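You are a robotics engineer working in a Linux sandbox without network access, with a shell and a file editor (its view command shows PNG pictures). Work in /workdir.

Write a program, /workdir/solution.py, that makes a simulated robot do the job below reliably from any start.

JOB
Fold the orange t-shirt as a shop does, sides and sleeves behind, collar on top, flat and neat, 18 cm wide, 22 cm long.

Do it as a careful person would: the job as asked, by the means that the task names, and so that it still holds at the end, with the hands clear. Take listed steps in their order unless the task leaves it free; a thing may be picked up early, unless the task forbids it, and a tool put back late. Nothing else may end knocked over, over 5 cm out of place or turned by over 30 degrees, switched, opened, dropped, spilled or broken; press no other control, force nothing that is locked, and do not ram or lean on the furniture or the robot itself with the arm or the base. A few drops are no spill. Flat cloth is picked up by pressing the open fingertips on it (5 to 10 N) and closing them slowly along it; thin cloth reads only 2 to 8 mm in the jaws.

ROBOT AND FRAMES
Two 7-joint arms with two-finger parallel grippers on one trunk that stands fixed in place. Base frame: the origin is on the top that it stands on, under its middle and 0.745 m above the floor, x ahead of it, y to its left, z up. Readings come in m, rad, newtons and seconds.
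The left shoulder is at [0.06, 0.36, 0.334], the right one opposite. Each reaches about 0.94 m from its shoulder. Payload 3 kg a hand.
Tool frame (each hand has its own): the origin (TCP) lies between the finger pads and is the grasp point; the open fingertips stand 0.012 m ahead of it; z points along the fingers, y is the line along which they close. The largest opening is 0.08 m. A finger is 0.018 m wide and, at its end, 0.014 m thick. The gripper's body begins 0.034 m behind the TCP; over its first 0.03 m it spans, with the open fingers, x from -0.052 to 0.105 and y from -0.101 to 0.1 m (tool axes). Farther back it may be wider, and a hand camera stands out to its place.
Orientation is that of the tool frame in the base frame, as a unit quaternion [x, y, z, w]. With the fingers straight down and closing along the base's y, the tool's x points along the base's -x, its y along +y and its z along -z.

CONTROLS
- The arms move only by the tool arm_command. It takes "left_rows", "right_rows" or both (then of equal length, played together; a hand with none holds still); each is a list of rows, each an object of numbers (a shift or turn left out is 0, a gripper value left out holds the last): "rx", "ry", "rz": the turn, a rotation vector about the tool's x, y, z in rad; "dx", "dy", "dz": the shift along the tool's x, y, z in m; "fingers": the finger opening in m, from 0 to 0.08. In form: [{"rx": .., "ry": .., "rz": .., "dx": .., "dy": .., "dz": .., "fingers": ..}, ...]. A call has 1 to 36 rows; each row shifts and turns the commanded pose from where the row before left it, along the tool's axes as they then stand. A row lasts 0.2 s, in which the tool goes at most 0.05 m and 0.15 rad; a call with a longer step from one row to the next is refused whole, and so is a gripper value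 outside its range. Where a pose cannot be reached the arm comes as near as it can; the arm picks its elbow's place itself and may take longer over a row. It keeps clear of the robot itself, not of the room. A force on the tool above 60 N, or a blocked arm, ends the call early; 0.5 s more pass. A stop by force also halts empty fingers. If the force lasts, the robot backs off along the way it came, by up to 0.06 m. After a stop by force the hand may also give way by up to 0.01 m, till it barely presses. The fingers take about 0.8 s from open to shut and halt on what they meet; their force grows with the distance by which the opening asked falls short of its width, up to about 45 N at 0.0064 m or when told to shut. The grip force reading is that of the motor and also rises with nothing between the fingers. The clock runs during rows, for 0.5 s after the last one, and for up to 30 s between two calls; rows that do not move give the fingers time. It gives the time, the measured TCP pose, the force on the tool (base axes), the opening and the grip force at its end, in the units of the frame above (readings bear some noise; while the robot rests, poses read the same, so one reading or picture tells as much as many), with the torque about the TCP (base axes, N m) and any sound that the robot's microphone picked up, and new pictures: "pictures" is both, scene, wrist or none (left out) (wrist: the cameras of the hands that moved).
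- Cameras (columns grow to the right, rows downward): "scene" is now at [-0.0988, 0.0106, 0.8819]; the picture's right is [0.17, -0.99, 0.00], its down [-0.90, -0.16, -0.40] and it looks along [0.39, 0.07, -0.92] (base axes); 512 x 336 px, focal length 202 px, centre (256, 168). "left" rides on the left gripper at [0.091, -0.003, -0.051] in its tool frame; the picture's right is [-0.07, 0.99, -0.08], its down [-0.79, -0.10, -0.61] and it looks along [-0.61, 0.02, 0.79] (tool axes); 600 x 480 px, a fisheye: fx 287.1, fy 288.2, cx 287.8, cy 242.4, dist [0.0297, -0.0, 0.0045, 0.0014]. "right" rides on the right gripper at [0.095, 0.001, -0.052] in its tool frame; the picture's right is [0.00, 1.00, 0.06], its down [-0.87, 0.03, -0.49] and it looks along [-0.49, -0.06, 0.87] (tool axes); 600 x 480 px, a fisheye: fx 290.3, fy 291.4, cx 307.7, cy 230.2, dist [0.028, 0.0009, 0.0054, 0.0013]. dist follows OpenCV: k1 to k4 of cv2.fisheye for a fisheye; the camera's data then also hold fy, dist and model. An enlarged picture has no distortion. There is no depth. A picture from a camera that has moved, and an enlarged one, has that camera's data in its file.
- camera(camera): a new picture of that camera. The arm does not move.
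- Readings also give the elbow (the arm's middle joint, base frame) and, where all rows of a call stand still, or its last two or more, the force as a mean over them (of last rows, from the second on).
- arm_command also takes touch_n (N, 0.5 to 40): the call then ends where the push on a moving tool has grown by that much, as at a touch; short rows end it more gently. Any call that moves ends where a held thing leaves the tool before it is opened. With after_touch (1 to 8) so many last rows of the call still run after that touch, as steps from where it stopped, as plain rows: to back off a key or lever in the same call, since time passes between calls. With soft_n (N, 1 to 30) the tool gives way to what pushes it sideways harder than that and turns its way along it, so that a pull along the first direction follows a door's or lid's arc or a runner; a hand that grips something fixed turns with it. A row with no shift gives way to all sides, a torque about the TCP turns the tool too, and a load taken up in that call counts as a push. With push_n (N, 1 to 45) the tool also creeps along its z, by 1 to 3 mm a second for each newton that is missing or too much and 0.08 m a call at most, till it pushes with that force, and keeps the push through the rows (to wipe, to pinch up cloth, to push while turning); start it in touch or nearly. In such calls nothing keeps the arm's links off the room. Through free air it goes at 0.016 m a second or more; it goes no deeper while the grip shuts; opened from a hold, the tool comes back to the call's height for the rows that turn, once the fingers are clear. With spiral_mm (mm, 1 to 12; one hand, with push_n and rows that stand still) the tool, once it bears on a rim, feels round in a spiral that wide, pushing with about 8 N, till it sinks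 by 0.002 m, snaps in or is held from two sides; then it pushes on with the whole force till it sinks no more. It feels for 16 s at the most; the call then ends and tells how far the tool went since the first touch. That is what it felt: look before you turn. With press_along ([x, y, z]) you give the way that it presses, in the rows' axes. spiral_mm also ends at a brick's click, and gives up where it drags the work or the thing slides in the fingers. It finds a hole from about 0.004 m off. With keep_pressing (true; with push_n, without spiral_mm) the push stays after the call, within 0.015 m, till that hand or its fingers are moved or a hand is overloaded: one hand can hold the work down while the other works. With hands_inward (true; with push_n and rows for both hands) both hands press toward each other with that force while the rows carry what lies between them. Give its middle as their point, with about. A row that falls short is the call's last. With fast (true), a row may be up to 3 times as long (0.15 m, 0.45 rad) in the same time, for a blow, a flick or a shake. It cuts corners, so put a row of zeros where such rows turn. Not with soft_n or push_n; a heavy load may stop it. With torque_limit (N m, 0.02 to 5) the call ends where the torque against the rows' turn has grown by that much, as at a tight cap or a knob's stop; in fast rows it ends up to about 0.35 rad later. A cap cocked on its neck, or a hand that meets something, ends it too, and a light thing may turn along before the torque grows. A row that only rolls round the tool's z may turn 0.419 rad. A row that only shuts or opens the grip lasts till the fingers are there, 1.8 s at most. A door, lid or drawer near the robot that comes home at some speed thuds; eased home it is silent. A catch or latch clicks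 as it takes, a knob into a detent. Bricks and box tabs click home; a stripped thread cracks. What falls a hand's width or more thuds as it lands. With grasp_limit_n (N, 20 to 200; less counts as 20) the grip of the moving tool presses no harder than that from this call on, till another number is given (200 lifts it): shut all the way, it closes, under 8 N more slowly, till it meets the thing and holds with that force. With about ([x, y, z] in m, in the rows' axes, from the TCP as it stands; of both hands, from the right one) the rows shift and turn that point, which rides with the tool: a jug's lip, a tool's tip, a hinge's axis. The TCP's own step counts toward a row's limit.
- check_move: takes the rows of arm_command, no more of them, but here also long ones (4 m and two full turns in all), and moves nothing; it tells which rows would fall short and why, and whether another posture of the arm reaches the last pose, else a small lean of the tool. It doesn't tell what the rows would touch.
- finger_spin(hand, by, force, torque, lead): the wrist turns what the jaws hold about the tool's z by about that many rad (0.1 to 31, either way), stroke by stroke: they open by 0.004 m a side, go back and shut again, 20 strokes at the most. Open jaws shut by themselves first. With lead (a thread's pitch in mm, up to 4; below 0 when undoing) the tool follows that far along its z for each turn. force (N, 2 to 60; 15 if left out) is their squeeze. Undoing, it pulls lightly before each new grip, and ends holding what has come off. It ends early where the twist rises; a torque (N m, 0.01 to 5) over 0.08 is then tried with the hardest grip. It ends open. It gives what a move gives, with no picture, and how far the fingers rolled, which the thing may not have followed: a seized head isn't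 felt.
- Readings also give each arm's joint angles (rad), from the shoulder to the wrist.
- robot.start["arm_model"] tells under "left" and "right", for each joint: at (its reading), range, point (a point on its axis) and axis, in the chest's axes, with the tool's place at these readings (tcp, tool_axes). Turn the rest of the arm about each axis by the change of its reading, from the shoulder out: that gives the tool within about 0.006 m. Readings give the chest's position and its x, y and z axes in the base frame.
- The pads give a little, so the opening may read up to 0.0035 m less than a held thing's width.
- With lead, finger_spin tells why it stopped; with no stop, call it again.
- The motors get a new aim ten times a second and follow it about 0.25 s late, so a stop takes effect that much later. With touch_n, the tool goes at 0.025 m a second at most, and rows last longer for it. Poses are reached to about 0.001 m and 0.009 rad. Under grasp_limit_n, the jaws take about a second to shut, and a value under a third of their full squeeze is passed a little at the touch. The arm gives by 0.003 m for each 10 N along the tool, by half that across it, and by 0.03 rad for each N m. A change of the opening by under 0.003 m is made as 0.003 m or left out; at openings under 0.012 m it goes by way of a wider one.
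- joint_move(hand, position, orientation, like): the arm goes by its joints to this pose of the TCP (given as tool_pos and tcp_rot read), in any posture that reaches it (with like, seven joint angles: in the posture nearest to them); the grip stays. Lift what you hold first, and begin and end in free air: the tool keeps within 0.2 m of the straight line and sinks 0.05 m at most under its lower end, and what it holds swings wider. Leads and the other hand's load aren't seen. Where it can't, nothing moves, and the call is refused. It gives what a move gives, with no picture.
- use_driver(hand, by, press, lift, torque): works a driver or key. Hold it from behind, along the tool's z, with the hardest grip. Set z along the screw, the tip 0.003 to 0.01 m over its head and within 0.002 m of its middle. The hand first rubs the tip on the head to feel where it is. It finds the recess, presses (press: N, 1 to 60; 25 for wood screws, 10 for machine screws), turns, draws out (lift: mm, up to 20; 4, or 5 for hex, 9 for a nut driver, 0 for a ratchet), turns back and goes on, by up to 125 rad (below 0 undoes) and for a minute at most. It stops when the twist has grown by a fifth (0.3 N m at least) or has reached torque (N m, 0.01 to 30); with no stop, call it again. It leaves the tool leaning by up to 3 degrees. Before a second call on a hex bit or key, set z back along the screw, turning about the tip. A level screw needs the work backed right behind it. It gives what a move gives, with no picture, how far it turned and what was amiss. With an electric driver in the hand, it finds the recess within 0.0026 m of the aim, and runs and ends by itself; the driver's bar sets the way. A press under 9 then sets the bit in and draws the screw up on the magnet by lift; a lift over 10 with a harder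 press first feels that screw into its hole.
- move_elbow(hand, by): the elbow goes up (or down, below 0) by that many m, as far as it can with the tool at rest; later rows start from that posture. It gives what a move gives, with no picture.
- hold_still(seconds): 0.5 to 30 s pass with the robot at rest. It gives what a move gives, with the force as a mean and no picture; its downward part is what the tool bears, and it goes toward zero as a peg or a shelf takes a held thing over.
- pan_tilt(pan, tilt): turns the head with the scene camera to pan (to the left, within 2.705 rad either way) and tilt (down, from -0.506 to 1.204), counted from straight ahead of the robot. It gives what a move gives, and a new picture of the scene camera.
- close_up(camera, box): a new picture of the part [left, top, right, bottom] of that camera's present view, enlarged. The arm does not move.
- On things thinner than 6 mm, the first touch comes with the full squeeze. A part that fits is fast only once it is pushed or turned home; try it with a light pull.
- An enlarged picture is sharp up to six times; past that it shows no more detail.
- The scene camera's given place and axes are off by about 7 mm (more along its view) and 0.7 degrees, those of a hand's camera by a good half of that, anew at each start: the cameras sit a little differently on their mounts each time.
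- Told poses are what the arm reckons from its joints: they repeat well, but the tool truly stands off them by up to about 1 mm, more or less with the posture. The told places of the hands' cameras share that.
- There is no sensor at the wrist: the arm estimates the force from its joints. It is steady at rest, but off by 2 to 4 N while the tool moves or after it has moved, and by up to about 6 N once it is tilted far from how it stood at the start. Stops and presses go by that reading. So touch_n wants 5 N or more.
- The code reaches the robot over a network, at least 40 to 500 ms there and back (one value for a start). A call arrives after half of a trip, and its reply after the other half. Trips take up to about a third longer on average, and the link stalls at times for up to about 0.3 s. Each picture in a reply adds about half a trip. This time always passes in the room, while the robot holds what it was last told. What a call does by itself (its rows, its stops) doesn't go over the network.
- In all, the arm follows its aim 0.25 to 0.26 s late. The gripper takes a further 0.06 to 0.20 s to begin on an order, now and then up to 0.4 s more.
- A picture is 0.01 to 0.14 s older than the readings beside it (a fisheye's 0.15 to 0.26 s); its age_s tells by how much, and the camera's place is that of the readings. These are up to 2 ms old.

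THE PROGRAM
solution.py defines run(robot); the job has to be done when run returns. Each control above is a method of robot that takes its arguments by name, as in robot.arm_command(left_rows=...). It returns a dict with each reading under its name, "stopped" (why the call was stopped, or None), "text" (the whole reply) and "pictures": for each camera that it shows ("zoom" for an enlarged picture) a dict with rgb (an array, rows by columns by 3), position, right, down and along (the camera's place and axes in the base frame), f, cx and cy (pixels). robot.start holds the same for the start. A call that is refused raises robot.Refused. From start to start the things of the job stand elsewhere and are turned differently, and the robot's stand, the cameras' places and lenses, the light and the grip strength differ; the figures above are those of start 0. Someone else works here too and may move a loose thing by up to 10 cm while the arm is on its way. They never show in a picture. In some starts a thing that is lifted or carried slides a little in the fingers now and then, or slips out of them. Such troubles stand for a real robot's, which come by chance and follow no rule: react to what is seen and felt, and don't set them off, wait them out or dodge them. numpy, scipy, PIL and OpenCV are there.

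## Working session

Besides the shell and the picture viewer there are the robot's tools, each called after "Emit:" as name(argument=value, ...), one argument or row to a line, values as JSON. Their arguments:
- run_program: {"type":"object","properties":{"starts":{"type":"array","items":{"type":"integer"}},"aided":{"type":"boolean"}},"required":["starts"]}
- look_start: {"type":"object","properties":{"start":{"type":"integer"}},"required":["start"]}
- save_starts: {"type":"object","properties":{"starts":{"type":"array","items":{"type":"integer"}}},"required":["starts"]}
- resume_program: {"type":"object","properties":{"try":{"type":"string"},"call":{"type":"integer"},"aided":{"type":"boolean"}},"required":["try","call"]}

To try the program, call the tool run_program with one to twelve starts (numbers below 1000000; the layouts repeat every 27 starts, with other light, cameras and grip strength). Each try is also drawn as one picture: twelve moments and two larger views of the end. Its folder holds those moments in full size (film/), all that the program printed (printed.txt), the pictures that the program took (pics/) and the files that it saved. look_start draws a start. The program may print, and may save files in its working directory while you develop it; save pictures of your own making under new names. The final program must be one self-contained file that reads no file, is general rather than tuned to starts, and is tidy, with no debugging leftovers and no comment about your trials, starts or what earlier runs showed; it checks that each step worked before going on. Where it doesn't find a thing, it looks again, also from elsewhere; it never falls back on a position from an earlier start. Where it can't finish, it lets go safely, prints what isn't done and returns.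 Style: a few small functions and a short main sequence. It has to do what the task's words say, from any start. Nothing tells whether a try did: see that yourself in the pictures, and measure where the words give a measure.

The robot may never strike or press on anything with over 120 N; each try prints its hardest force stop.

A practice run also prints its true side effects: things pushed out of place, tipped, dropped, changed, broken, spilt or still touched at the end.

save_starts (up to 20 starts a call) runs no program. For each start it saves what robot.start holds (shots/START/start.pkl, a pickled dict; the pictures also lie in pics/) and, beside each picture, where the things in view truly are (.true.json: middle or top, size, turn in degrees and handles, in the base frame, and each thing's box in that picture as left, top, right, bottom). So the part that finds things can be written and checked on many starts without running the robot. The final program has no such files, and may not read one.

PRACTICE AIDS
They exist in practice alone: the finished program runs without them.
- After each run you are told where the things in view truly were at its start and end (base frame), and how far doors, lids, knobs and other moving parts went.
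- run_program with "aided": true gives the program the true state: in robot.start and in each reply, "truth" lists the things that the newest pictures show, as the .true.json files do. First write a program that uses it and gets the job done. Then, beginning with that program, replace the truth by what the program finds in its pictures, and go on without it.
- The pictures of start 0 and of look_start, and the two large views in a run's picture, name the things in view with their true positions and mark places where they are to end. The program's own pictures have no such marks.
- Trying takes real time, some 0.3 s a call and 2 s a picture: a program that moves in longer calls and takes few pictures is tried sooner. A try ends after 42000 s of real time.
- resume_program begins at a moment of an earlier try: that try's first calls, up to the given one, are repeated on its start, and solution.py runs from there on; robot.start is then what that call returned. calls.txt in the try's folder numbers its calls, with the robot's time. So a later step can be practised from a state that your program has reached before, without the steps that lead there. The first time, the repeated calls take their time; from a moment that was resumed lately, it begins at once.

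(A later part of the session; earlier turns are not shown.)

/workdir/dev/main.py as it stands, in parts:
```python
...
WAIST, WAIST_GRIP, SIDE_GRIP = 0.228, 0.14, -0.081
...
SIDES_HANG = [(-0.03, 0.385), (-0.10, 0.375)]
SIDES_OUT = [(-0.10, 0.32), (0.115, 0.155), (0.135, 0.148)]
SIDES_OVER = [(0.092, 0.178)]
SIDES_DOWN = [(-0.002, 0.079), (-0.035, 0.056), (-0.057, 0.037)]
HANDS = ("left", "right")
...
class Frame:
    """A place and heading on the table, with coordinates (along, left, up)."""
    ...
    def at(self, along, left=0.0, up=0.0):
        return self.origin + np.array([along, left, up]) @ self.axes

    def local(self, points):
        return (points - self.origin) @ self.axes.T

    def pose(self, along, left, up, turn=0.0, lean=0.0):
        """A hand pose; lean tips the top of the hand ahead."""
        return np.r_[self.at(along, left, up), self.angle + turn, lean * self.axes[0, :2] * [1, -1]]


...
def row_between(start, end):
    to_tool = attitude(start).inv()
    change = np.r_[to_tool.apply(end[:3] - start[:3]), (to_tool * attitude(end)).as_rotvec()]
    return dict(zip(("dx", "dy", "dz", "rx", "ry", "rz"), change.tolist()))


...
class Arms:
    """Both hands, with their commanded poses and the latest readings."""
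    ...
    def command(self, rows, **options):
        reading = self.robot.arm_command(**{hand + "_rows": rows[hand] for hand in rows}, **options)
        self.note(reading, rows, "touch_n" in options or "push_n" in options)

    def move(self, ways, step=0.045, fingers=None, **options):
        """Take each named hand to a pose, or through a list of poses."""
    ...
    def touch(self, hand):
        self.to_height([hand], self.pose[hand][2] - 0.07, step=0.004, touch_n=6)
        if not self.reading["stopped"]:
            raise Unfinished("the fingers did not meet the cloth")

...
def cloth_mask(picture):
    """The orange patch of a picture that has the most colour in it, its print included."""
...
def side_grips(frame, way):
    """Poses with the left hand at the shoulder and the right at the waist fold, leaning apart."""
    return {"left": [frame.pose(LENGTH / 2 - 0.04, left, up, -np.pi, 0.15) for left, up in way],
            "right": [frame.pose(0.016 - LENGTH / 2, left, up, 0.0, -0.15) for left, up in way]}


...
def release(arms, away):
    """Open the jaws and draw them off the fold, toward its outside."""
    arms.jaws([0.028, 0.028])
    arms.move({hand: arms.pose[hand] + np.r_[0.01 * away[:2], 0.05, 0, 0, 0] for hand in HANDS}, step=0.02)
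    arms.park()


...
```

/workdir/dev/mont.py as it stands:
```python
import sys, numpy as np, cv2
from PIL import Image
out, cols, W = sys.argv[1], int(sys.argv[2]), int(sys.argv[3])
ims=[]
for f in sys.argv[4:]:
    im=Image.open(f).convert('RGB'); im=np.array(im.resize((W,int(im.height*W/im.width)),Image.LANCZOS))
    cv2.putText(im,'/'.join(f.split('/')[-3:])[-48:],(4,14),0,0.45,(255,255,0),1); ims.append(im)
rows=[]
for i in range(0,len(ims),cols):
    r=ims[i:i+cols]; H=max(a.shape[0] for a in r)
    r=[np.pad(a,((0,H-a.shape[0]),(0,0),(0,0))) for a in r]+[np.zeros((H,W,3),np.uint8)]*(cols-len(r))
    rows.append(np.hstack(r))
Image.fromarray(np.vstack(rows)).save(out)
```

View /workdir/dev/m1.png

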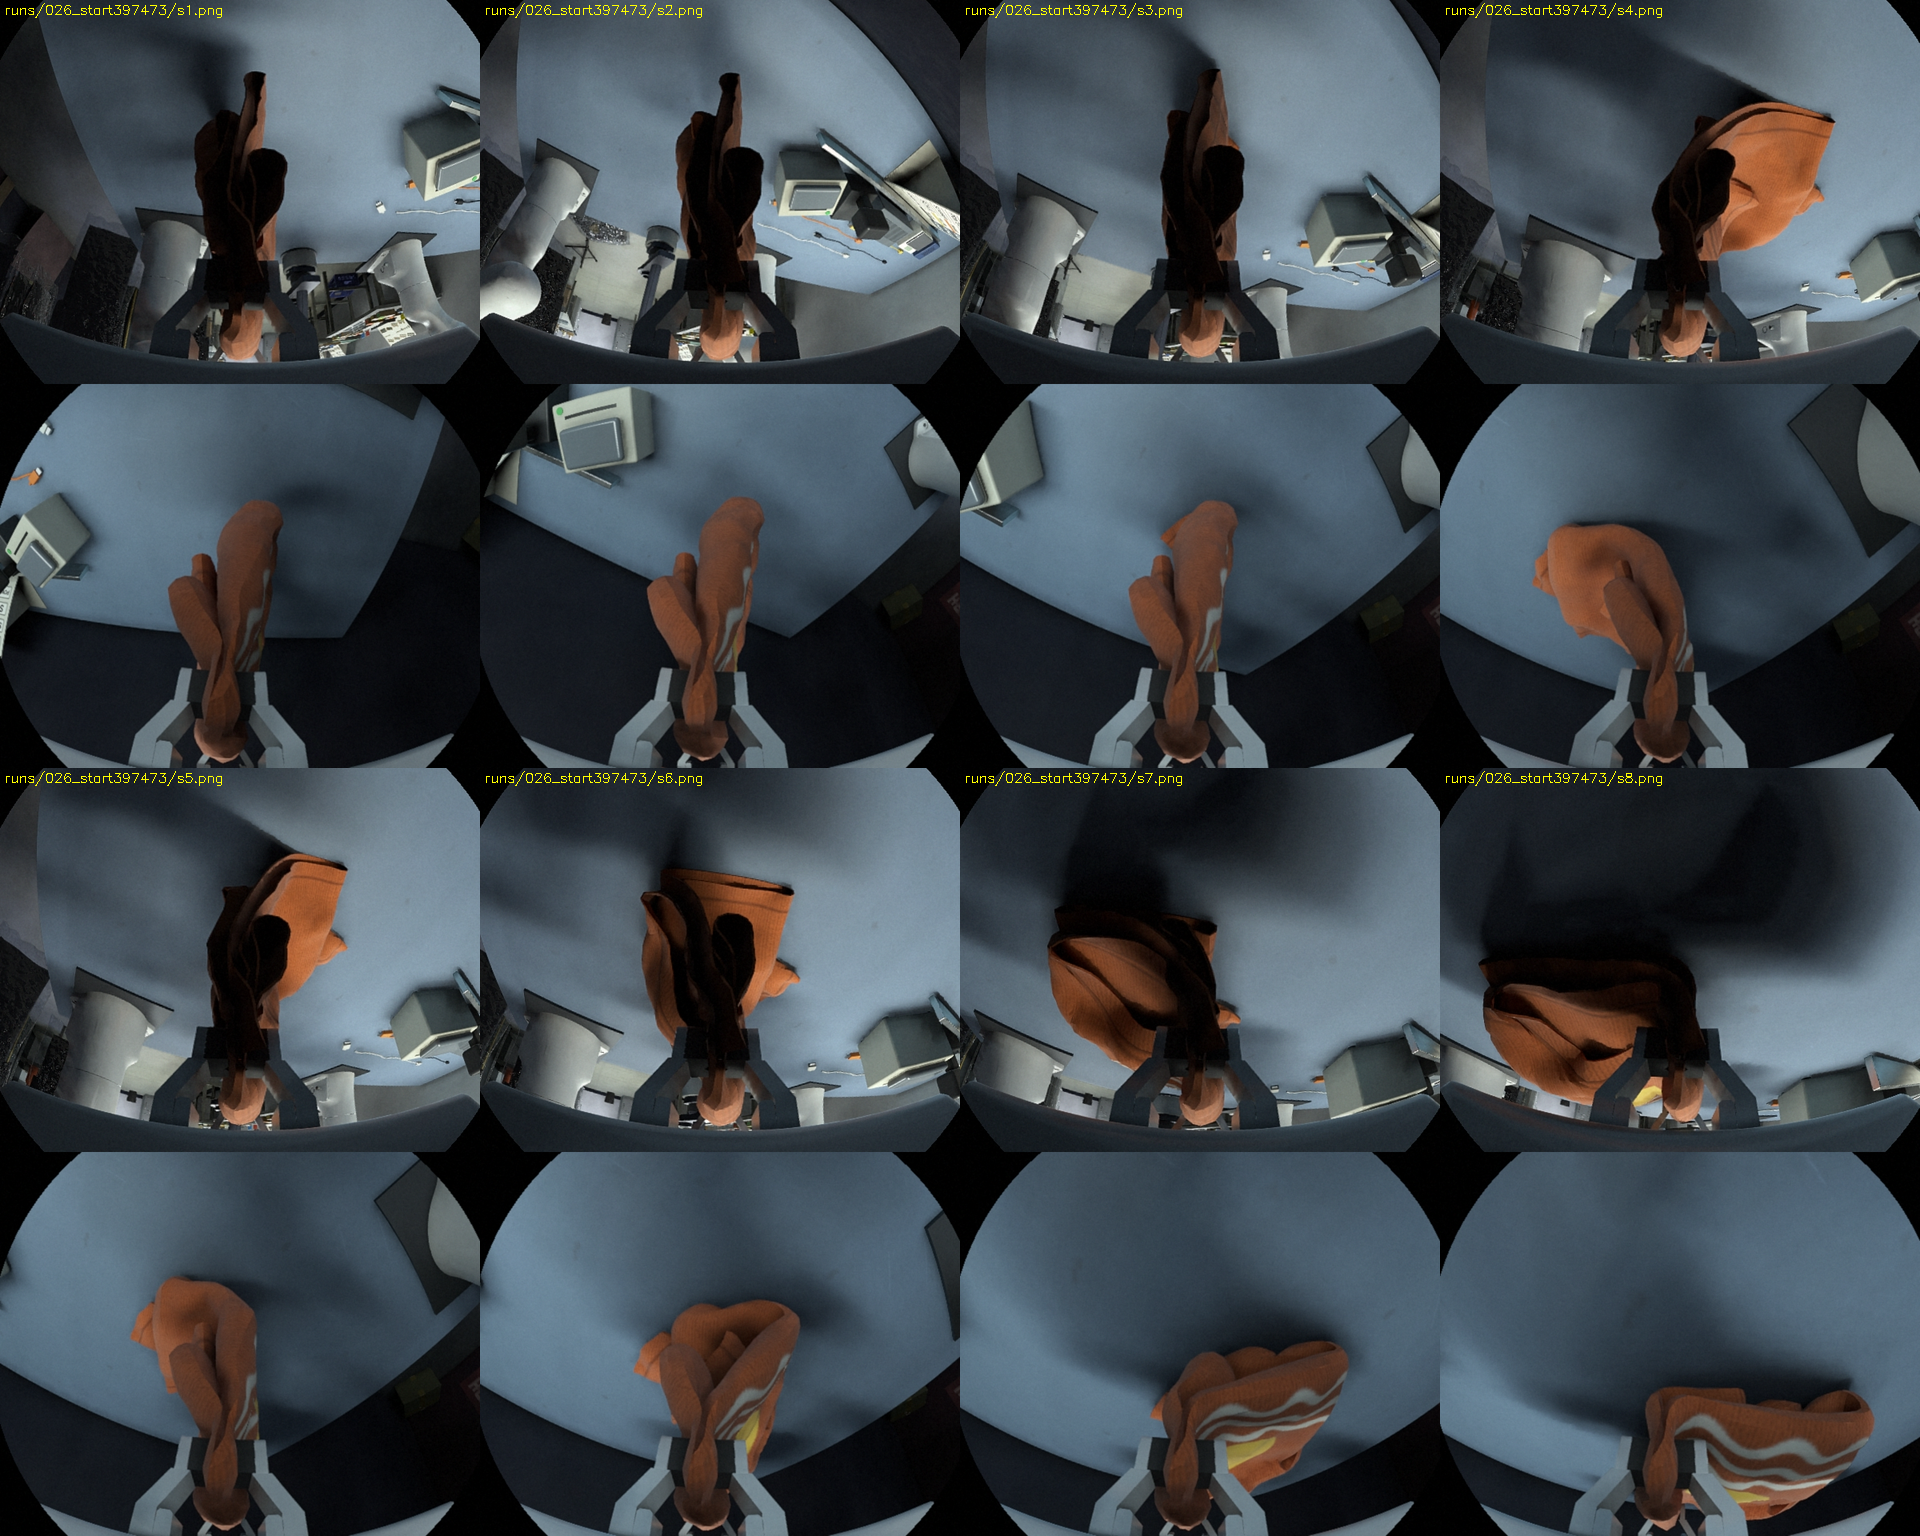

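```bash
cd /workdir && cat > dev/r1.py <<'EOF'

def run(robot):
    arms = Arms(robot)
    if arms.pose['left'][1] > 0.1: P, S = ([0.323, 0.232, -0.0059], 7.1), ([0.4439, 0.2003, -0.0028], 35.7)
    else: P, S = ([0.351, 0.099, -0.0078], -4.3), ([0.46, 0.07, -0.0046], 23.8)
    place = Frame(Frame(P[0], np.radians(P[1])).at(0.11), np.radians(P[1])); spot = Frame(S[0], np.radians(S[1]))
    if arms.pose['left'][3] > 0: arms.pose['left'][3] -= 2 * np.pi
    k = [0]
    def show(frame, tag, zoom=False):
        arms.command({'left': [{}], 'right': [{}]}, pictures='wrist'); k[0] += 1; r = arms.reading
        cv2.imwrite('s%d.png' % k[0], np.vstack([r['pictures'][h]['rgb'][50:380, 60:560, ::-1] for h in HANDS]))
        t = next((t for t in r.get('truth') or [] if 'shirt' in t['name']), None)
        if t: print(k[0], tag, np.round(1000 * frame.local(np.array(t['own_corners'] + [t['neck']]))).astype(int).tolist(), t['top_z'], r['left_gripper_width'], r['right_gripper_width'])
        if zoom:
            pic = robot.camera(camera='scene')['pictures']['scene']; px = np.argwhere(cloth_mask(pic))[:, ::-1]
            c = (px.min(0) + px.max(0)) // 2; h = 45
            cv2.imwrite('z%d.png' % k[0], robot.close_up(camera='scene', box=np.clip([*(c - h), *(c + h)], 0, [512, 336, 512, 336]).astype(int).tolist())['pictures']['zoom']['rgb'][..., ::-1])
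    def go(frame, way, zoom=False, **kw):
        arms.move(side_grips(frame, way), **{'step': 0.021, **kw}); show(frame, way[-1], zoom)
    steps(arms, go, show, place, spot)
    release(arms, -spot.axes[1])
    arms.move({"left": spot.pose(0.03, 0.0, 0.25, lean=0.2)}, pictures='wrist'); r = arms.reading
    t = next(t for t in r['truth'] if 'shirt' in t['name']); print('end', np.round(1000 * spot.local(np.array(t['own_corners'] + [t['neck']]))).astype(int).tolist(), 'top', t['top_z'] - S[0][2], 'corners', np.round(1000 * spot.local(np.array(t['corners']))).astype(int)[:, :2].tolist())
    im = r['pictures']['left']['rgb'][:330, 60:560, ::-1]; cv2.imwrite('send.png', np.vstack([im, 0 * im]))
EOF
cat > dev/r2.py <<'EOF'
def steps(arms, go, show, place, spot):
    go(place, [(SIDE_GRIP, 0.08)], zoom=True); go(place, [(-0.06, 0.15)], zoom=True); go(place, [(-0.04, 0.225)], zoom=True); go(place, [(-0.02, 0.3)], zoom=True); go(spot, SIDES_HANG, zoom=True)
    base = {h: arms.pose[h].copy() for h in HANDS}
    def off(d): return {h: base[h] + np.r_[s * d * spot.axes[0], 0, 0, 0] for h, s in zip(HANDS, (1, -1))}
    arms.move(off(0.003)); show(spot, 'spread')
    arms.move(off(-0.006)); show(spot, 'slack')
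    arms.move(off(0.0)); show(spot, 'back')
    for d in (np.array([0, 0, 0.045]), 0.045 * spot.axes[1]):
        rows = {}
        for h in HANDS:
            path = [base[h] + np.r_[s * d, 0, 0, 0] for s in (0, 1, 0, 1, 0, 1, 0, 0, 0, 0, 0, 0)]
            rows[h] = [row_between(*p) for p in zip(path, path[1:])]
        arms.command(rows); show(spot, 'shake', zoom=True)
    go(spot, [(-0.10, 0.27)]); go(spot, [(0.0, 0.24), (0.115, 0.155), (0.135, 0.148)]); go(spot, SIDES_OVER)
    go(spot, SIDES_DOWN)
EOF
cat dev/main.py dev/r1.py dev/r2.py > solution.py
```

```text
(no output)
```

Emit:
resume_program(
  try="025_start397473",
  call=49,
  aided=true,
)

```text
start 397473: the program ran to its end; ended at 187 s after 48 calls; force stops 0; side effects: none; picture: runs/029_start397473/film.png
truly, at the start (base frame, m): orange t-shirt middle [0.463, 0.179, -0.002], its own corners (two of the hem, then the upper outer ends) [[0.21, 0.311, -0.003], [0.258, -0.019, -0.002], [0.613, -0.054, -0.002], [0.54, 0.446, -0.002]], the middle of its top edge [0.664, 0.209, -0.003], 100% lying open; waybill printer middle [0.462, -0.135, 0.051], turned -52.0 degrees
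truly, at the end (base frame, m): orange t-shirt middle [0.437, 0.181, 0.011], its own corners (two of the hem, then the upper outer ends) [[0.523, 0.238, -0.003], [0.529, 0.243, 0.004], [0.425, 0.228, 0.008], [0.423, 0.197, -0.004]], the middle of its top edge [0.518, 0.241, 0.011], 24% lying open; desk scanner middle [0.497, -0.283, 0.079], turned -63.0 degrees; waybill printer middle [0.462, -0.135, 0.051], turned -52.0 degrees; orange plug middle [0.348, -0.169, 0.001], turned 35.0 degrees; black plug middle [0.317, -0.392, 0.002], turned 6.0 degrees; white plug middle [0.256, -0.128, 0.001], turned -40.0 degrees; booking computer middle [0.51, -0.492, 0.028], turned -84.0 degrees
1 (-0.081, 0.08) [[89, 111, 3], [95, -85, 9], [-12, -183, 3], [-10, 168, 3], [91, -56, 25]] 0.087 0.0068 0.0075
2 (-0.06, 0.15) [[89, 71, 3], [95, -67, 78], [-6, -102, 4], [9, 148, 3], [91, -48, 89]] 0.157 0.0068 0.0075
3 (-0.04, 0.225) [[87, -10, 3], [95, -54, 154], [-2, -66, 72], [19, 87, 3], [91, -34, 164]] 0.232 0.0068 0.0075
4 (-0.02, 0.3) [[84, -29, 61], [97, -32, 228], [-1, -46, 147], [-14, 34, 14], [91, -10, 238]] 0.307 0.0068 0.0075
5 (-0.1, 0.375) [[81, -104, 135], [96, -112, 302], [-3, -124, 221], [-21, -50, 88], [90, -91, 312]] 0.384 0.0068 0.0071
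6 spread [[80, -105, 135], [96, -111, 302], [-2, -125, 222], [-22, -52, 88], [91, -91, 312]] 0.384 0.0068 0.0071
7 slack [[82, -105, 136], [91, -111, 304], [-2, -127, 220], [-22, -53, 87], [84, -88, 314]] 0.384 0.0068 0.0071
8 back [[82, -105, 135], [96, -112, 302], [-1, -123, 220], [-21, -52, 88], [89, -90, 312]] 0.384 0.0068 0.0071
9 shake [[81, -104, 135], [96, -112, 302], [-2, -123, 221], [-22, -53, 87], [90, -91, 312]] 0.384 0.0068 0.0071
10 shake [[82, -106, 135], [96, -114, 302], [0, -122, 219], [-27, -60, 88], [90, -91, 312]] 0.384 0.0068 0.0071
11 (-0.1, 0.27) [[86, -107, 33], [96, -111, 201], [3, -122, 116], [-17, -50, 0], [89, -88, 210]] 0.281 0.0068 0.0071
12 (0.135, 0.148) [[83, 2, 0], [95, 121, 80], [5, 71, 14], [-19, 30, -1], [87, 140, 88]] 0.16 0.0068 0.0071
13 (0.092, 0.178) [[85, 3, 0], [95, 81, 109], [4, 63, 25], [-19, 30, -1], [87, 104, 118]] 0.19 0.0068 0.0071
14 (-0.057, 0.037) [[87, -16, 0], [95, -16, 7], [0, 33, 11], [-19, 10, -1], [85, -9, 15]] 0.049 0.0068 0.0071
end [[86, -16, 0], [94, -15, 7], [1, 34, 11], [-19, 10, -1], [84, -10, 14]] top 0.046799999999999994 corners [[90, 63], [-114, 56], [-119, -85], [95, -86]]
```

```bash
cd /workdir && python dev/mont.py dev/m1.png 4 480 runs/029_start397473/z[1-9].png runs/029_start397473/z10.png
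```

```text
(no output)
```

View /workdir/dev/m1.png

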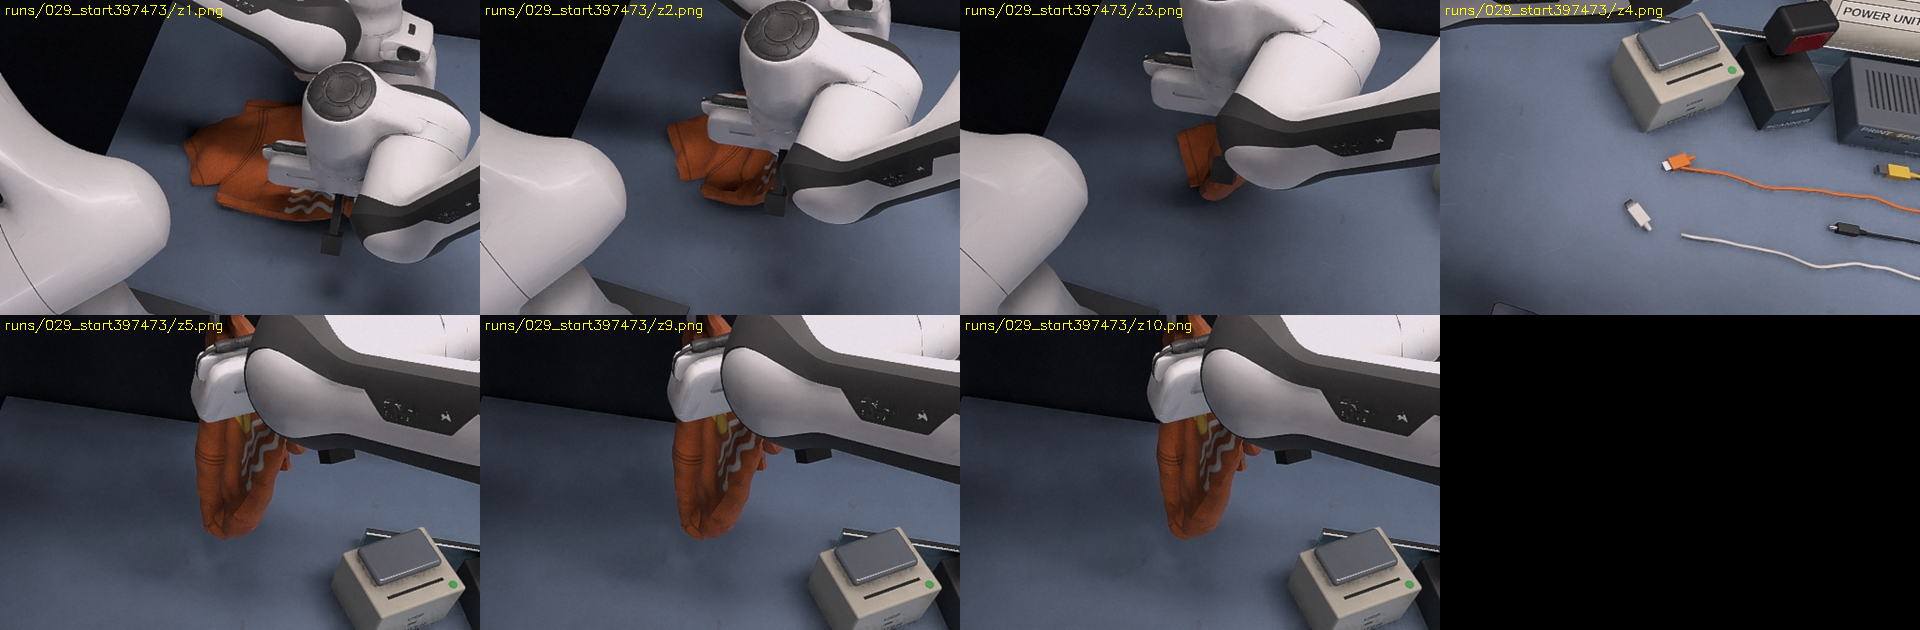

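```bash
cd /workdir && cat dev/rect2.py; for r in 025_start397473 025_start12045 022_start9630 025_start11664 025_start143482 025_start386827; do echo $r; grep -m1 -A1 MEASURE runs/$r/log.txt; done; python dev/mont.py dev/m1.png 3 600 runs/025_start{397473,12045}/measure1.png runs/022_start9630/measure1.png runs/025_start{11664,143482,386827}/measure1.png
```

```text
import sys,glob,re,pickle,os; sys.path.insert(0,'/workdir/dev')
from top import *
from main import *
from multiprocessing import Pool
def rect(R):
    fs=sorted(glob.glob(R+'/pics/*left.png')); sh=fit_shirt([load(f) for f in fs[1:4]]); m=sh.mount; o=sh.frame.origin; pic=load(fs[-1])
    ang=0.5; z=o[2]+0.009
    pts=on_table(pic,cloth_edge(pic),z,m); c,wh,t=cv2.minAreaRect(pts[:,:2].astype(np.float32))
    F=Frame([*c,z],ang+(np.radians(t)-ang+np.pi/4)%(np.pi/2)-np.pi/4); L,W,_=np.ptp(F.local(pts),axis=0)
    axes=np.array([pic['right'],pic['down'],pic['along']]); p=dict(pic); p['position']=pic['position']+m[:3]@axes
    p['right'],p['down'],p['along']=Rotation.from_rotvec(m[3:]).apply(np.eye(3))@axes
    res=0.0008; A,B=np.meshgrid(np.arange(0.14,-0.14,-res),np.arange(0.12,-0.12,-res),indexing='ij')
    P=F.origin+np.c_[A.ravel(),B.ravel(),0*A.ravel()]@F.axes; uv=project(p,P).reshape(*A.shape,2).astype(np.float32)
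    im=cv2.remap(pic['rgb'],uv[...,0],uv[...,1],cv2.INTER_CUBIC); fill=cv2.remap(cloth_mask(pic),uv[...,0],uv[...,1],0).sum()*res**2/L/W
    cv2.rectangle(im,(int(0.03/res),int(0.03/res)),(int(0.21/res),int(0.25/res)),(0,255,0),1)
    cv2.putText(im,'%s %.1fx%.1f f%.2f'%(R.split('start')[-1],100*W,100*L,fill),(3,14),0,0.5,(255,255,0),1)
    return im
if __name__=='__main__':
    ims=Pool(8).map(rect,[R for r in sys.argv[1:] for R in sorted(glob.glob(f'runs/{r}_start*'),key=lambda r:int(r.split('start')[-1]))])
    n=min(len(ims),6) if len(ims)>8 else 4; ims+=[0*ims[0]]*(-len(ims)%n)
    Image.fromarray(np.vstack([np.hstack(ims[i:i+n]) for i in range(0,len(ims),n)])).save('dev/m1.png')
025_start397473
MEASURE [ 0.323  0.232 -0.006] ang 7.1 lo [  -7. -212.] hi [219. 223.] rel [-125.    1.] 0.1
   LOCAL own [[198, 165, 3], [209, -157, 3], [78, -190, 3], [95, 181, 3]] neck [202, -8, 9] corners [[198, 165, 3], [34, 203, 8], [24, -201, 3], [209, -157, 3]] top 34
025_start12045
MEASURE [ 0.351  0.099 -0.008] ang -4.3 lo [  -7. -234.] hi [227. 234.] rel [-120.    1.] 0.5
   LOCAL own [[210, 168, 3], [220, -157, 3], [76, -193, 2], [99, 194, 2]] neck [203, -7, 8] corners [[210, 168, 3], [31, 203, 11], [25, -204, 5], [220, -157, 3]] top 28
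022_start9630
MEASURE [ 0.313  0.208 -0.007] ang 6.8 lo [  -7. -204.] hi [212. 219.] rel [-122.  -15.] 1.2
   LOCAL own [[202, 175, 2], [195, -148, 2], [86, -159, 1], [95, 186, 1]] neck [196, 6, 7] corners [[202, 175, 2], [29, 206, 9], [17, -180, 2], [195, -148, 2]] top 29
025_start11664
MEASURE [ 0.268  0.117 -0.006] ang 3.4 lo [  -7. -236.] hi [223. 236.] rel [-124.   -0.] -0.2
   LOCAL own [[205, 170, 3], [217, -152, 3], [74, -195, 2], [92, 198, 2]] neck [201, -3, 8] corners [[205, 170, 3], [33, 200, 3], [25, -200, 4], [217, -152, 3]] top 29
025_start143482
MEASURE [ 0.353  0.106 -0.009] ang -5.7 lo [  -6. -249.] hi [225. 249.] rel [-120.   -3.] 0.5
   LOCAL own [[180, 164, 3], [218, -151, 3], [74, -204, 2], [99, 210, 2]] neck [202, -1, 8] corners [[192, 161, 14], [31, 210, 11], [20, -201, 11], [218, -151, 3]] top 37
025_start386827
MEASURE [ 0.298  0.092 -0.007] ang -4.5 lo [  -7. -222.] hi [221. 224.] rel [-122.    2.] -0.7
   LOCAL own [[190, 167, 3], [188, -155, 3], [88, -175, 2], [94, 172, 2]] neck [203, -3, 12] corners [[190, 167, 3], [6, 161, 15], [24, -205, 5], [195, -148, 7]] top 28
```

View /workdir/dev/m1.png

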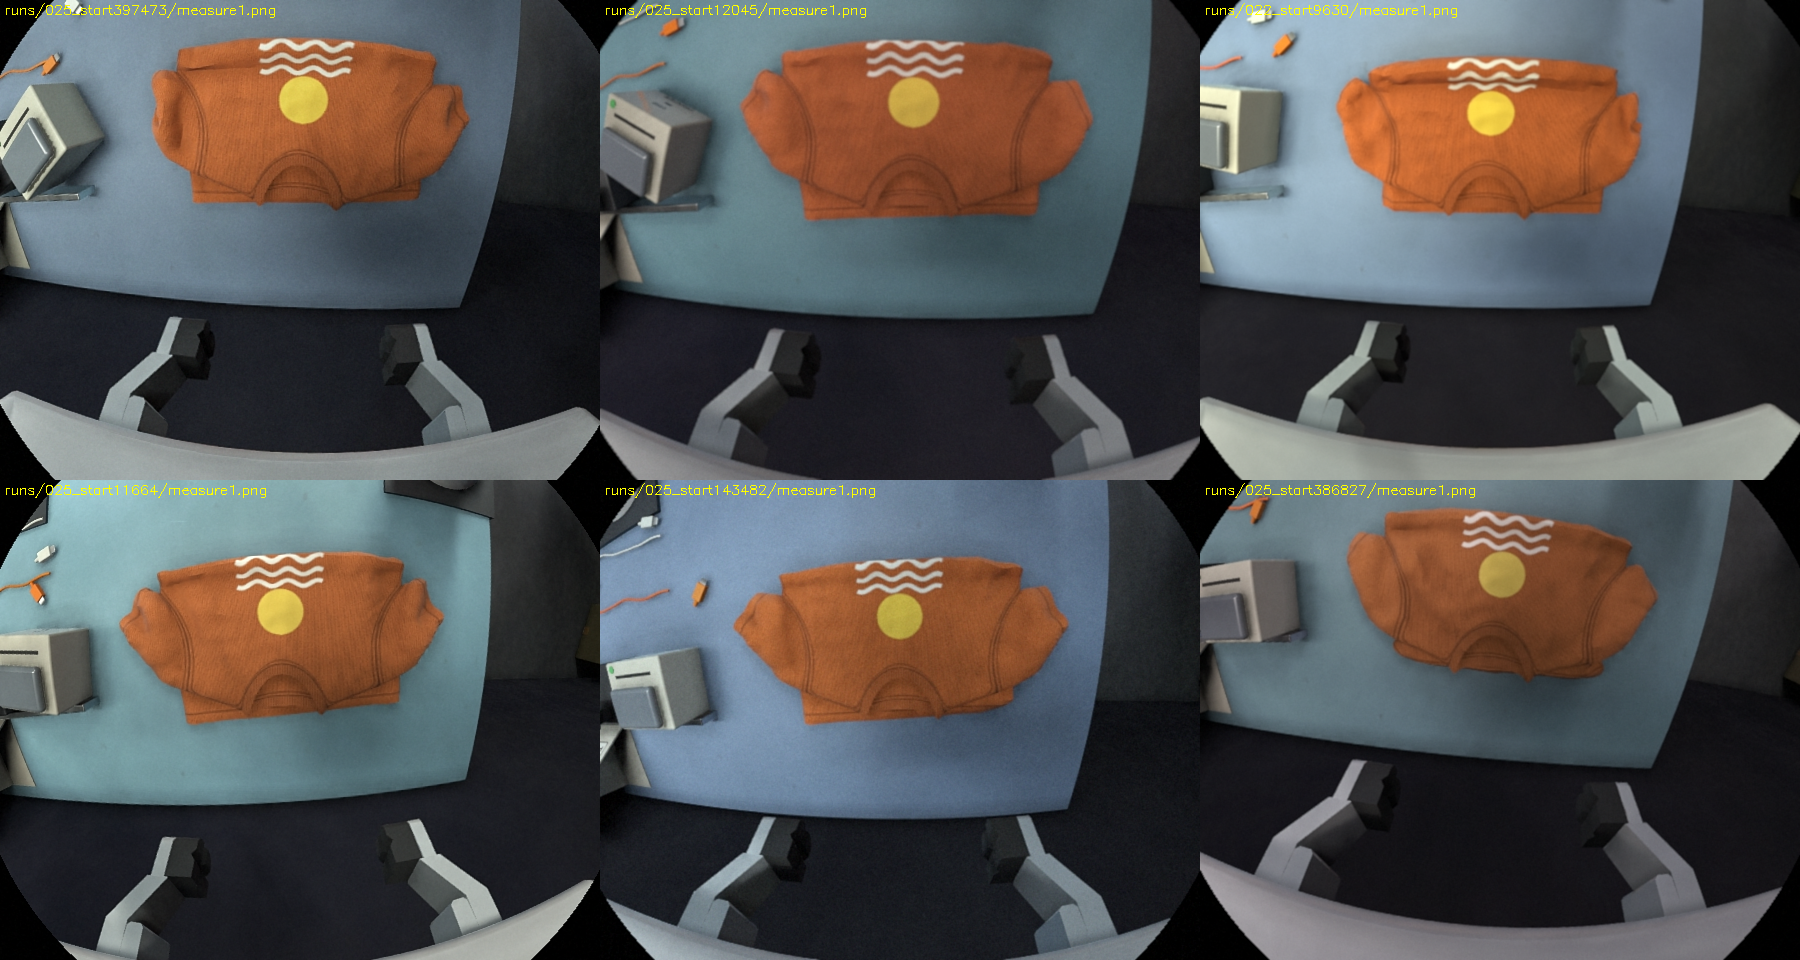

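```bash
cd /workdir && cat > dev/r2.py <<'EOF'
def steps(arms, go, show, place, spot):
    go(place, [(SIDE_GRIP, 0.08), (-0.02, 0.3)]); go(spot, SIDES_HANG)
    go(spot, [(-0.10, 0.30), (-0.04, 0.20)]); go(spot, [(0.045, 0.17)]); go(spot, [(0.135, 0.148)]); go(spot, SIDES_OVER)
    go(spot, SIDES_DOWN)
EOF
cat dev/main.py dev/r1.py dev/r2.py > solution.py
```

```text
(no output)
```

Emit:
resume_program(
  try="025_start397473",
  call=49,
  aided=true,
)

```text
start 397473: the program ran to its end; ended at 172 s after 20 calls; force stops 0; side effects: none; picture: runs/030_start397473/film.png
truly, at the start (base frame, m): orange t-shirt middle [0.463, 0.179, -0.002], its own corners (two of the hem, then the upper outer ends) [[0.21, 0.311, -0.003], [0.258, -0.019, -0.002], [0.613, -0.054, -0.002], [0.54, 0.446, -0.002]], the middle of its top edge [0.664, 0.209, -0.003], 100% lying open; waybill printer middle [0.462, -0.135, 0.051], turned -52.0 degrees
truly, at the end (base frame, m): orange t-shirt middle [0.438, 0.18, 0.012], its own corners (two of the hem, then the upper outer ends) [[0.53, 0.223, -0.003], [0.527, 0.245, 0.002], [0.432, 0.217, 0.017], [0.432, 0.183, -0.004]], the middle of its top edge [0.522, 0.24, 0.011], 23% lying open; desk scanner middle [0.497, -0.283, 0.079], turned -63.0 degrees; waybill printer middle [0.462, -0.135, 0.051], turned -52.0 degrees; orange plug middle [0.348, -0.169, 0.001], turned 35.0 degrees; black plug middle [0.317, -0.392, 0.002], turned 6.0 degrees; white plug middle [0.256, -0.128, 0.001], turned -40.0 degrees; booking computer middle [0.51, -0.492, 0.028], turned -84.0 degrees
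1 (-0.02, 0.3) [[84, -29, 61], [96, -32, 228], [-1, -46, 147], [-13, 32, 14], [91, -9, 238]] 0.307 0.0068 0.0075
2 (-0.1, 0.375) [[81, -104, 135], [96, -111, 302], [-1, -124, 221], [-19, -49, 88], [91, -90, 313]] 0.384 0.0068 0.0071
3 (-0.04, 0.2) [[79, -76, 0], [94, -52, 127], [-3, -71, 48], [-27, -43, -1], [89, -31, 137]] 0.209 0.0068 0.0071
4 (0.045, 0.17) [[80, -77, 0], [96, 27, 102], [0, -17, 38], [-26, -40, -1], [89, 49, 110]] 0.182 0.0068 0.0071
5 (0.135, 0.148) [[80, -7, 0], [95, 117, 81], [2, 62, 29], [-20, 18, -1], [89, 138, 88]] 0.16 0.0068 0.0071
6 (0.092, 0.178) [[83, -7, 0], [96, 78, 110], [1, 56, 33], [-20, 18, -1], [89, 103, 119]] 0.19 0.0068 0.0071
7 (-0.057, 0.037) [[85, -34, 0], [95, -14, 5], [0, 18, 21], [-20, -7, -1], [88, -15, 14]] 0.052 0.0068 0.0071
end [[83, -32, 0], [94, -12, 5], [0, 21, 20], [-20, -7, -1], [87, -13, 14]] top 0.0508 corners [[90, 55], [-114, 41], [-118, -83], [96, -86]]
```

Emit:
resume_program(
  try="025_start12045",
  call=49,
  aided=true,
)

```text
start 12045: the program ran to its end; ended at 178 s after 20 calls; force stops 0; side effects: none; picture: runs/031_start12045/film.png
truly, at the start (base frame, m): orange t-shirt middle [0.368, 0.086, -0.004], its own corners (two of the hem, then the upper outer ends) [[0.129, 0.242, -0.005], [0.144, -0.09, -0.004], [0.493, -0.161, -0.004], [0.471, 0.343, -0.004]], the middle of its top edge [0.571, 0.095, -0.005], 100% lying open; waybill printer middle [0.406, -0.273, 0.049], turned -125.0 degrees
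truly, at the end (base frame, m): orange t-shirt middle [0.453, 0.056, 0.01], its own corners (two of the hem, then the upper outer ends) [[0.555, 0.075, -0.005], [0.566, 0.097, 0.0], [0.441, 0.102, 0.008], [0.414, 0.06, -0.006]], the middle of its top edge [0.551, 0.092, 0.01], 25% lying open; waybill printer middle [0.406, -0.273, 0.049], turned -125.0 degrees; desk scanner middle [0.433, -0.433, 0.076], turned -95.0 degrees; orange plug middle [0.244, -0.242, -0.001], turned 3.0 degrees; white plug middle [0.136, -0.271, -0.001], turned -53.0 degrees; black plug middle [0.225, -0.482, 0.0], turned -5.0 degrees
1 (-0.02, 0.3) [[89, -50, 56], [106, -29, 229], [-8, -52, 144], [-8, 41, 10], [92, -13, 238]] 0.303 0.0059 0.007
2 (-0.1, 0.375) [[91, -131, 135], [107, -109, 308], [-7, -130, 222], [-8, -41, 87], [92, -92, 317]] 0.384 0.0059 0.007
3 (-0.04, 0.2) [[87, -104, 0], [106, -53, 134], [-8, -81, 49], [-46, -16, 1], [90, -29, 143]] 0.209 0.0059 0.007
4 (0.045, 0.17) [[89, -93, 0], [106, 27, 104], [-6, -33, 50], [-48, -15, 0], [90, 46, 111]] 0.179 0.0059 0.007
5 (0.135, 0.148) [[91, 8, 19], [105, 117, 82], [-10, 68, 24], [-48, 30, -1], [90, 138, 89]] 0.158 0.0059 0.007
6 (0.092, 0.178) [[92, 3, 15], [104, 81, 110], [-9, 61, 31], [-48, 30, -1], [90, 101, 120]] 0.187 0.0059 0.007
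7 (-0.057, 0.037) [[89, -36, 0], [107, -21, 3], [-5, 35, 13], [-47, 8, -1], [91, -21, 14]] 0.046 0.0059 0.007
end [[89, -34, 0], [108, -18, 5], [-4, 37, 13], [-46, 9, -1], [92, -17, 15]] top 0.0436 corners [[106, 58], [-108, 57], [-111, -84], [108, -87]]
```

```bash
cd /workdir && cat > dev/r2.py <<'EOF'
def steps(arms, go, show, place, spot):
    go(place, [(SIDE_GRIP, 0.08), (-0.10, 0.2)]); go(place, [(-0.14, 0.25)]); go(place, [(-0.17, 0.28)]);  go(place, [(-0.19, 0.33)]); go(spot, SIDES_HANG)
    for h in HANDS:
        cv2.imwrite('c_%s.png' % h, arms.robot.close_up(camera=h, box=[230, 100, 390, 260])['pictures']['zoom']['rgb'][..., ::-1])
    go(spot, SIDES_OUT); go(spot, SIDES_OVER)
    go(spot, SIDES_DOWN)
EOF
cat dev/main.py dev/r1.py dev/r2.py > solution.py
```

```text
(no output)
```

Emit:
resume_program(
  try="025_start397473",
  call=49,
  aided=true,
)

```text
start 397473: the program ran to its end; ended at 175 s after 24 calls; force stops 0; side effects: none; picture: runs/032_start397473/film.png
truly, at the start (base frame, m): orange t-shirt middle [0.463, 0.179, -0.002], its own corners (two of the hem, then the upper outer ends) [[0.21, 0.311, -0.003], [0.258, -0.019, -0.002], [0.613, -0.054, -0.002], [0.54, 0.446, -0.002]], the middle of its top edge [0.664, 0.209, -0.003], 100% lying open; waybill printer middle [0.462, -0.135, 0.051], turned -52.0 degrees
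truly, at the end (base frame, m): orange t-shirt middle [0.439, 0.18, 0.011], its own corners (two of the hem, then the upper outer ends) [[0.523, 0.231, -0.003], [0.532, 0.243, 0.003], [0.423, 0.225, 0.012], [0.443, 0.151, -0.004]], the middle of its top edge [0.524, 0.239, 0.011], 24% lying open; desk scanner middle [0.497, -0.283, 0.079], turned -63.0 degrees; waybill printer middle [0.462, -0.135, 0.051], turned -52.0 degrees; orange plug middle [0.348, -0.169, 0.001], turned 35.0 degrees; black plug middle [0.317, -0.392, 0.002], turned 6.0 degrees; white plug middle [0.256, -0.128, 0.001], turned -40.0 degrees; booking computer middle [0.51, -0.492, 0.028], turned -84.0 degrees
1 (-0.1, 0.2) [[89, -35, 3], [95, -110, 128], [-3, -124, 46], [19, 62, 3], [90, -91, 137]] 0.207 0.0068 0.0075
2 (-0.14, 0.25) [[82, -148, 11], [95, -152, 177], [-3, -165, 96], [4, -36, 3], [91, -133, 187]] 0.257 0.0068 0.0075
3 (-0.17, 0.28) [[87, -178, 44], [96, -182, 211], [1, -194, 128], [-10, -93, 7], [92, -160, 221]] 0.289 0.0068 0.0075
4 (-0.19, 0.33) [[86, -197, 94], [97, -201, 261], [0, -215, 178], [-17, -137, 47], [92, -178, 271]] 0.338 0.0068 0.0075
5 (-0.1, 0.375) [[84, -101, 138], [95, -111, 305], [0, -122, 223], [-21, -46, 91], [90, -89, 316]] 0.386 0.0068 0.0071
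6 (0.135, 0.148) [[81, -3, 0], [97, 117, 81], [2, 68, 18], [-31, -14, 0], [91, 135, 89]] 0.16 0.0068 0.0071
7 (0.092, 0.178) [[81, -3, 0], [96, 78, 110], [2, 62, 27], [-31, -14, 0], [90, 100, 119]] 0.19 0.0068 0.0071
8 (-0.057, 0.037) [[83, -22, 0], [97, -17, 5], [-2, 31, 15], [-29, -40, -1], [89, -15, 13]] 0.049 0.0068 0.0071
end [[82, -21, 0], [96, -17, 6], [-3, 32, 15], [-29, -40, -1], [88, -15, 14]] top 0.0498 corners [[91, 61], [-112, 51], [-118, -86], [96, -88]]
```

```bash
cd /workdir && python - <<'EOF'
import cv2,numpy as np
ims=[]
for h in ('left','right'):
    im=cv2.imread(f'runs/032_start397473/c_{h}.png'); im=cv2.resize(im,(700,700)); ims.append((255*(im/255.)**(0.45 if h=='left' else 0.9)).astype(np.uint8))
im=cv2.imread('runs/032_start397473/send.png')[:330,85:415]; ims.append(cv2.resize(im,(700,700),interpolation=cv2.INTER_CUBIC))
cv2.imwrite('dev/m1.png',np.hstack(ims))
EOF
```

```text
(no output)
```

View /workdir/dev/m1.png

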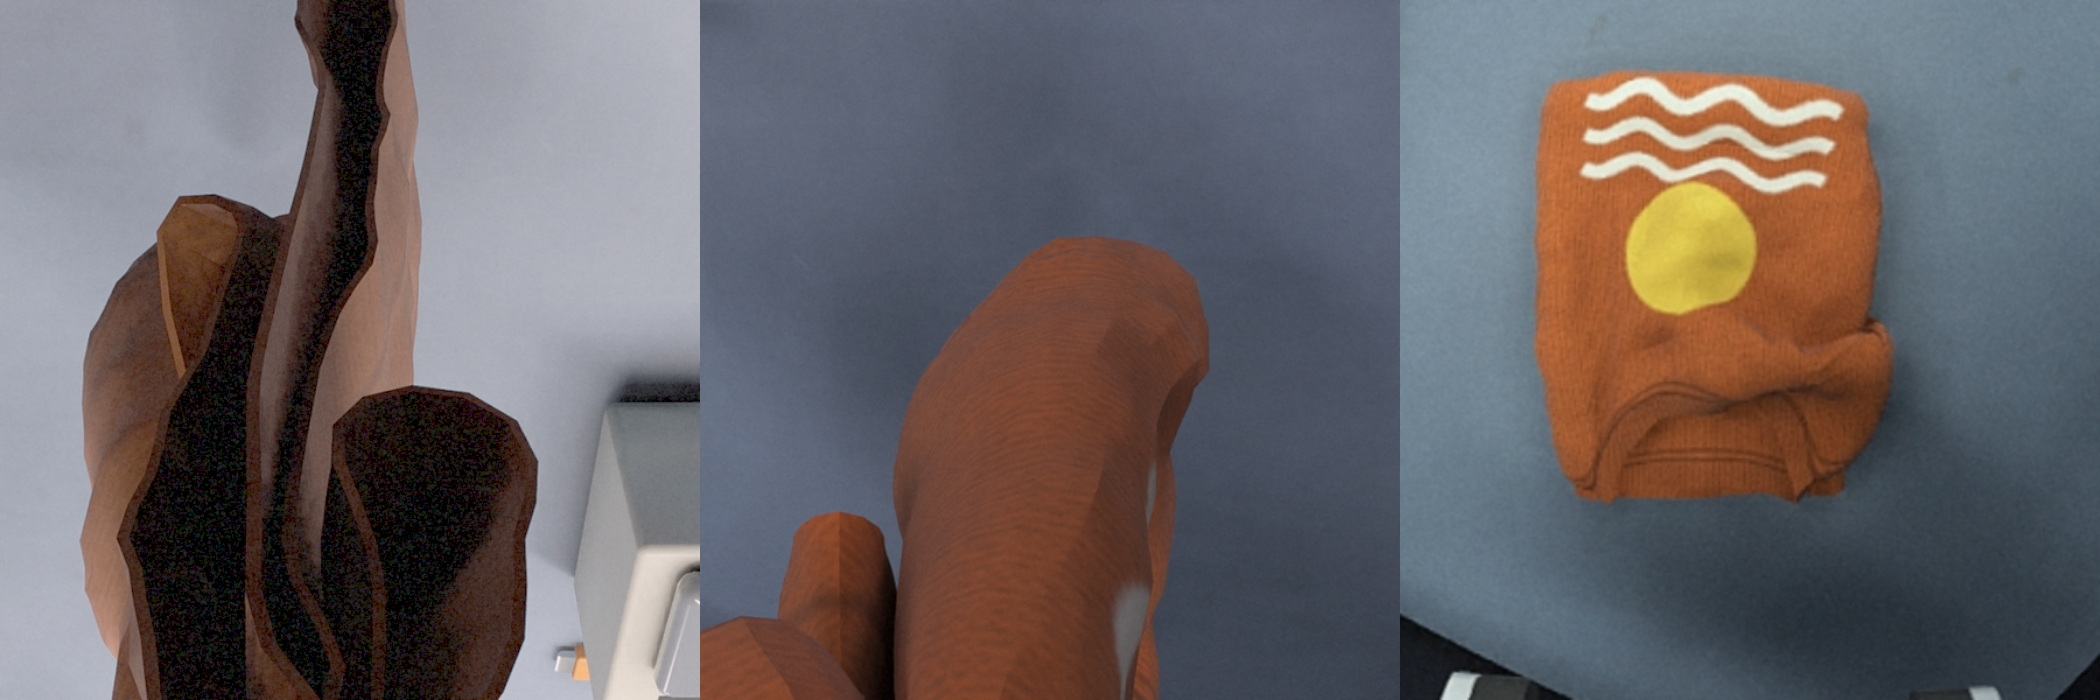

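```bash
cd /workdir && cat > dev/r2.py <<'EOF'
def steps(arms, go, show, place, spot):
    go(place, [(SIDE_GRIP, 0.08), (-0.02, 0.3)]); go(spot, SIDES_HANG)
    go(spot, SIDES_OUT); go(spot, SIDES_OVER)
    go(spot, SIDES_DOWN)
def after(arms, end, spot):
    for along, left, w in ((0.045, 0.05, 0.02), (0.045, 0.01, 0.04), (0.0, 0.04, 0.03)):
        arms.move({"left": [spot.pose(along, left, up) for up in (0.09, 0.065)]}, fingers=w)
        arms.touch("left"); print('touch', arms.pose['left'][2] - spot.origin[2])
        arms.move({"left": spot.pose(along, left, 0.09)}, step=0.02)
        end()
EOF
python - <<'EOF'
s=open('dev/r1.py').read()
i=s.index('    arms.move({"left": spot.pose(0.03')
s=s[:i]+'''    def end():
        arms.move({"left": spot.pose(0.03, 0.0, 0.25, lean=0.2)}, pictures='wrist'); r = arms.reading; k[0] += 1
        t = next(t for t in r['truth'] if 'shirt' in t['name']); print('end', np.round(1000 * spot.local(np.array(t['own_corners'] + [t['neck']]))).astype(int).tolist(), 'top %.0f' % (1000 * (t['top_z'] - S[0][2])), 'corners', np.round(1000 * spot.local(np.array(t['corners']))).astype(int)[:, :2].tolist())
        cv2.imwrite('e%02d.png' % k[0], r['pictures']['left']['rgb'][:300, 160:460, ::-1])
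    end()
    if 'after' in globals(): after(arms, end, spot)
'''
open('dev/r1.py','w').write(s)
EOF
cat dev/main.py dev/r1.py dev/r2.py > solution.py
```

```text
(no output)
```

Emit:
resume_program(
  try="025_start397473",
  call=49,
  aided=true,
)

```text
start 397473: the program ran to its end; ended at 193 s after 28 calls; force stops 0; side effects: none; picture: runs/033_start397473/film.png
truly, at the start (base frame, m): orange t-shirt middle [0.463, 0.179, -0.002], its own corners (two of the hem, then the upper outer ends) [[0.21, 0.311, -0.003], [0.258, -0.019, -0.002], [0.613, -0.054, -0.002], [0.54, 0.446, -0.002]], the middle of its top edge [0.664, 0.209, -0.003], 100% lying open; waybill printer middle [0.462, -0.135, 0.051], turned -52.0 degrees
truly, at the end (base frame, m): orange t-shirt middle [0.44, 0.182, 0.01], its own corners (two of the hem, then the upper outer ends) [[0.528, 0.233, -0.003], [0.534, 0.244, 0.004], [0.428, 0.223, 0.008], [0.436, 0.143, -0.004]], the middle of its top edge [0.525, 0.24, 0.012], 23% lying open; desk scanner middle [0.497, -0.283, 0.079], turned -63.0 degrees; waybill printer middle [0.462, -0.135, 0.051], turned -52.0 degrees; orange plug middle [0.348, -0.169, 0.001], turned 35.0 degrees; black plug middle [0.317, -0.392, 0.002], turned 6.0 degrees; white plug middle [0.256, -0.128, 0.001], turned -40.0 degrees; booking computer middle [0.51, -0.492, 0.028], turned -84.0 degrees
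1 (-0.02, 0.3) [[84, -29, 61], [96, -32, 228], [-1, -46, 147], [-13, 32, 14], [91, -9, 238]] 0.307 0.0068 0.0075
2 (-0.1, 0.375) [[81, -104, 135], [96, -111, 302], [-1, -124, 221], [-19, -49, 88], [91, -90, 313]] 0.384 0.0068 0.0071
3 (0.135, 0.148) [[82, -4, 0], [96, 118, 78], [0, 66, 16], [-42, -17, 0], [89, 136, 86]] 0.158 0.0068 0.0071
4 (0.092, 0.178) [[82, -3, 0], [96, 80, 106], [-1, 60, 25], [-42, -17, 0], [89, 102, 115]] 0.187 0.0068 0.0071
5 (-0.057, 0.037) [[85, -22, 0], [97, -17, 6], [-3, 29, 13], [-40, -44, -1], [88, -15, 14]] 0.046 0.0068 0.0071
end [[85, -22, 0], [96, -17, 7], [-2, 29, 13], [-41, -44, -1], [87, -15, 14]] top 48 corners [[92, 61], [-115, 44], [-119, -85], [96, -88]]
touch 0.0194
end [[87, -22, 0], [97, -17, 7], [-1, 30, 12], [-40, -43, -1], [87, -15, 16]] top 41 corners [[91, 61], [-111, 49], [-119, -80], [97, -88]]
touch 0.0211
end [[87, -22, 0], [98, -18, 7], [0, 29, 13], [-40, -43, -1], [88, -15, 15]] top 41 corners [[91, 61], [-109, 50], [-119, -80], [98, -89]]
touch 0.0241
end [[87, -23, 0], [99, -17, 7], [0, 28, 11], [-40, -42, -1], [89, -15, 15]] top 38 corners [[92, 61], [-109, 51], [-118, -78], [98, -89]]
```

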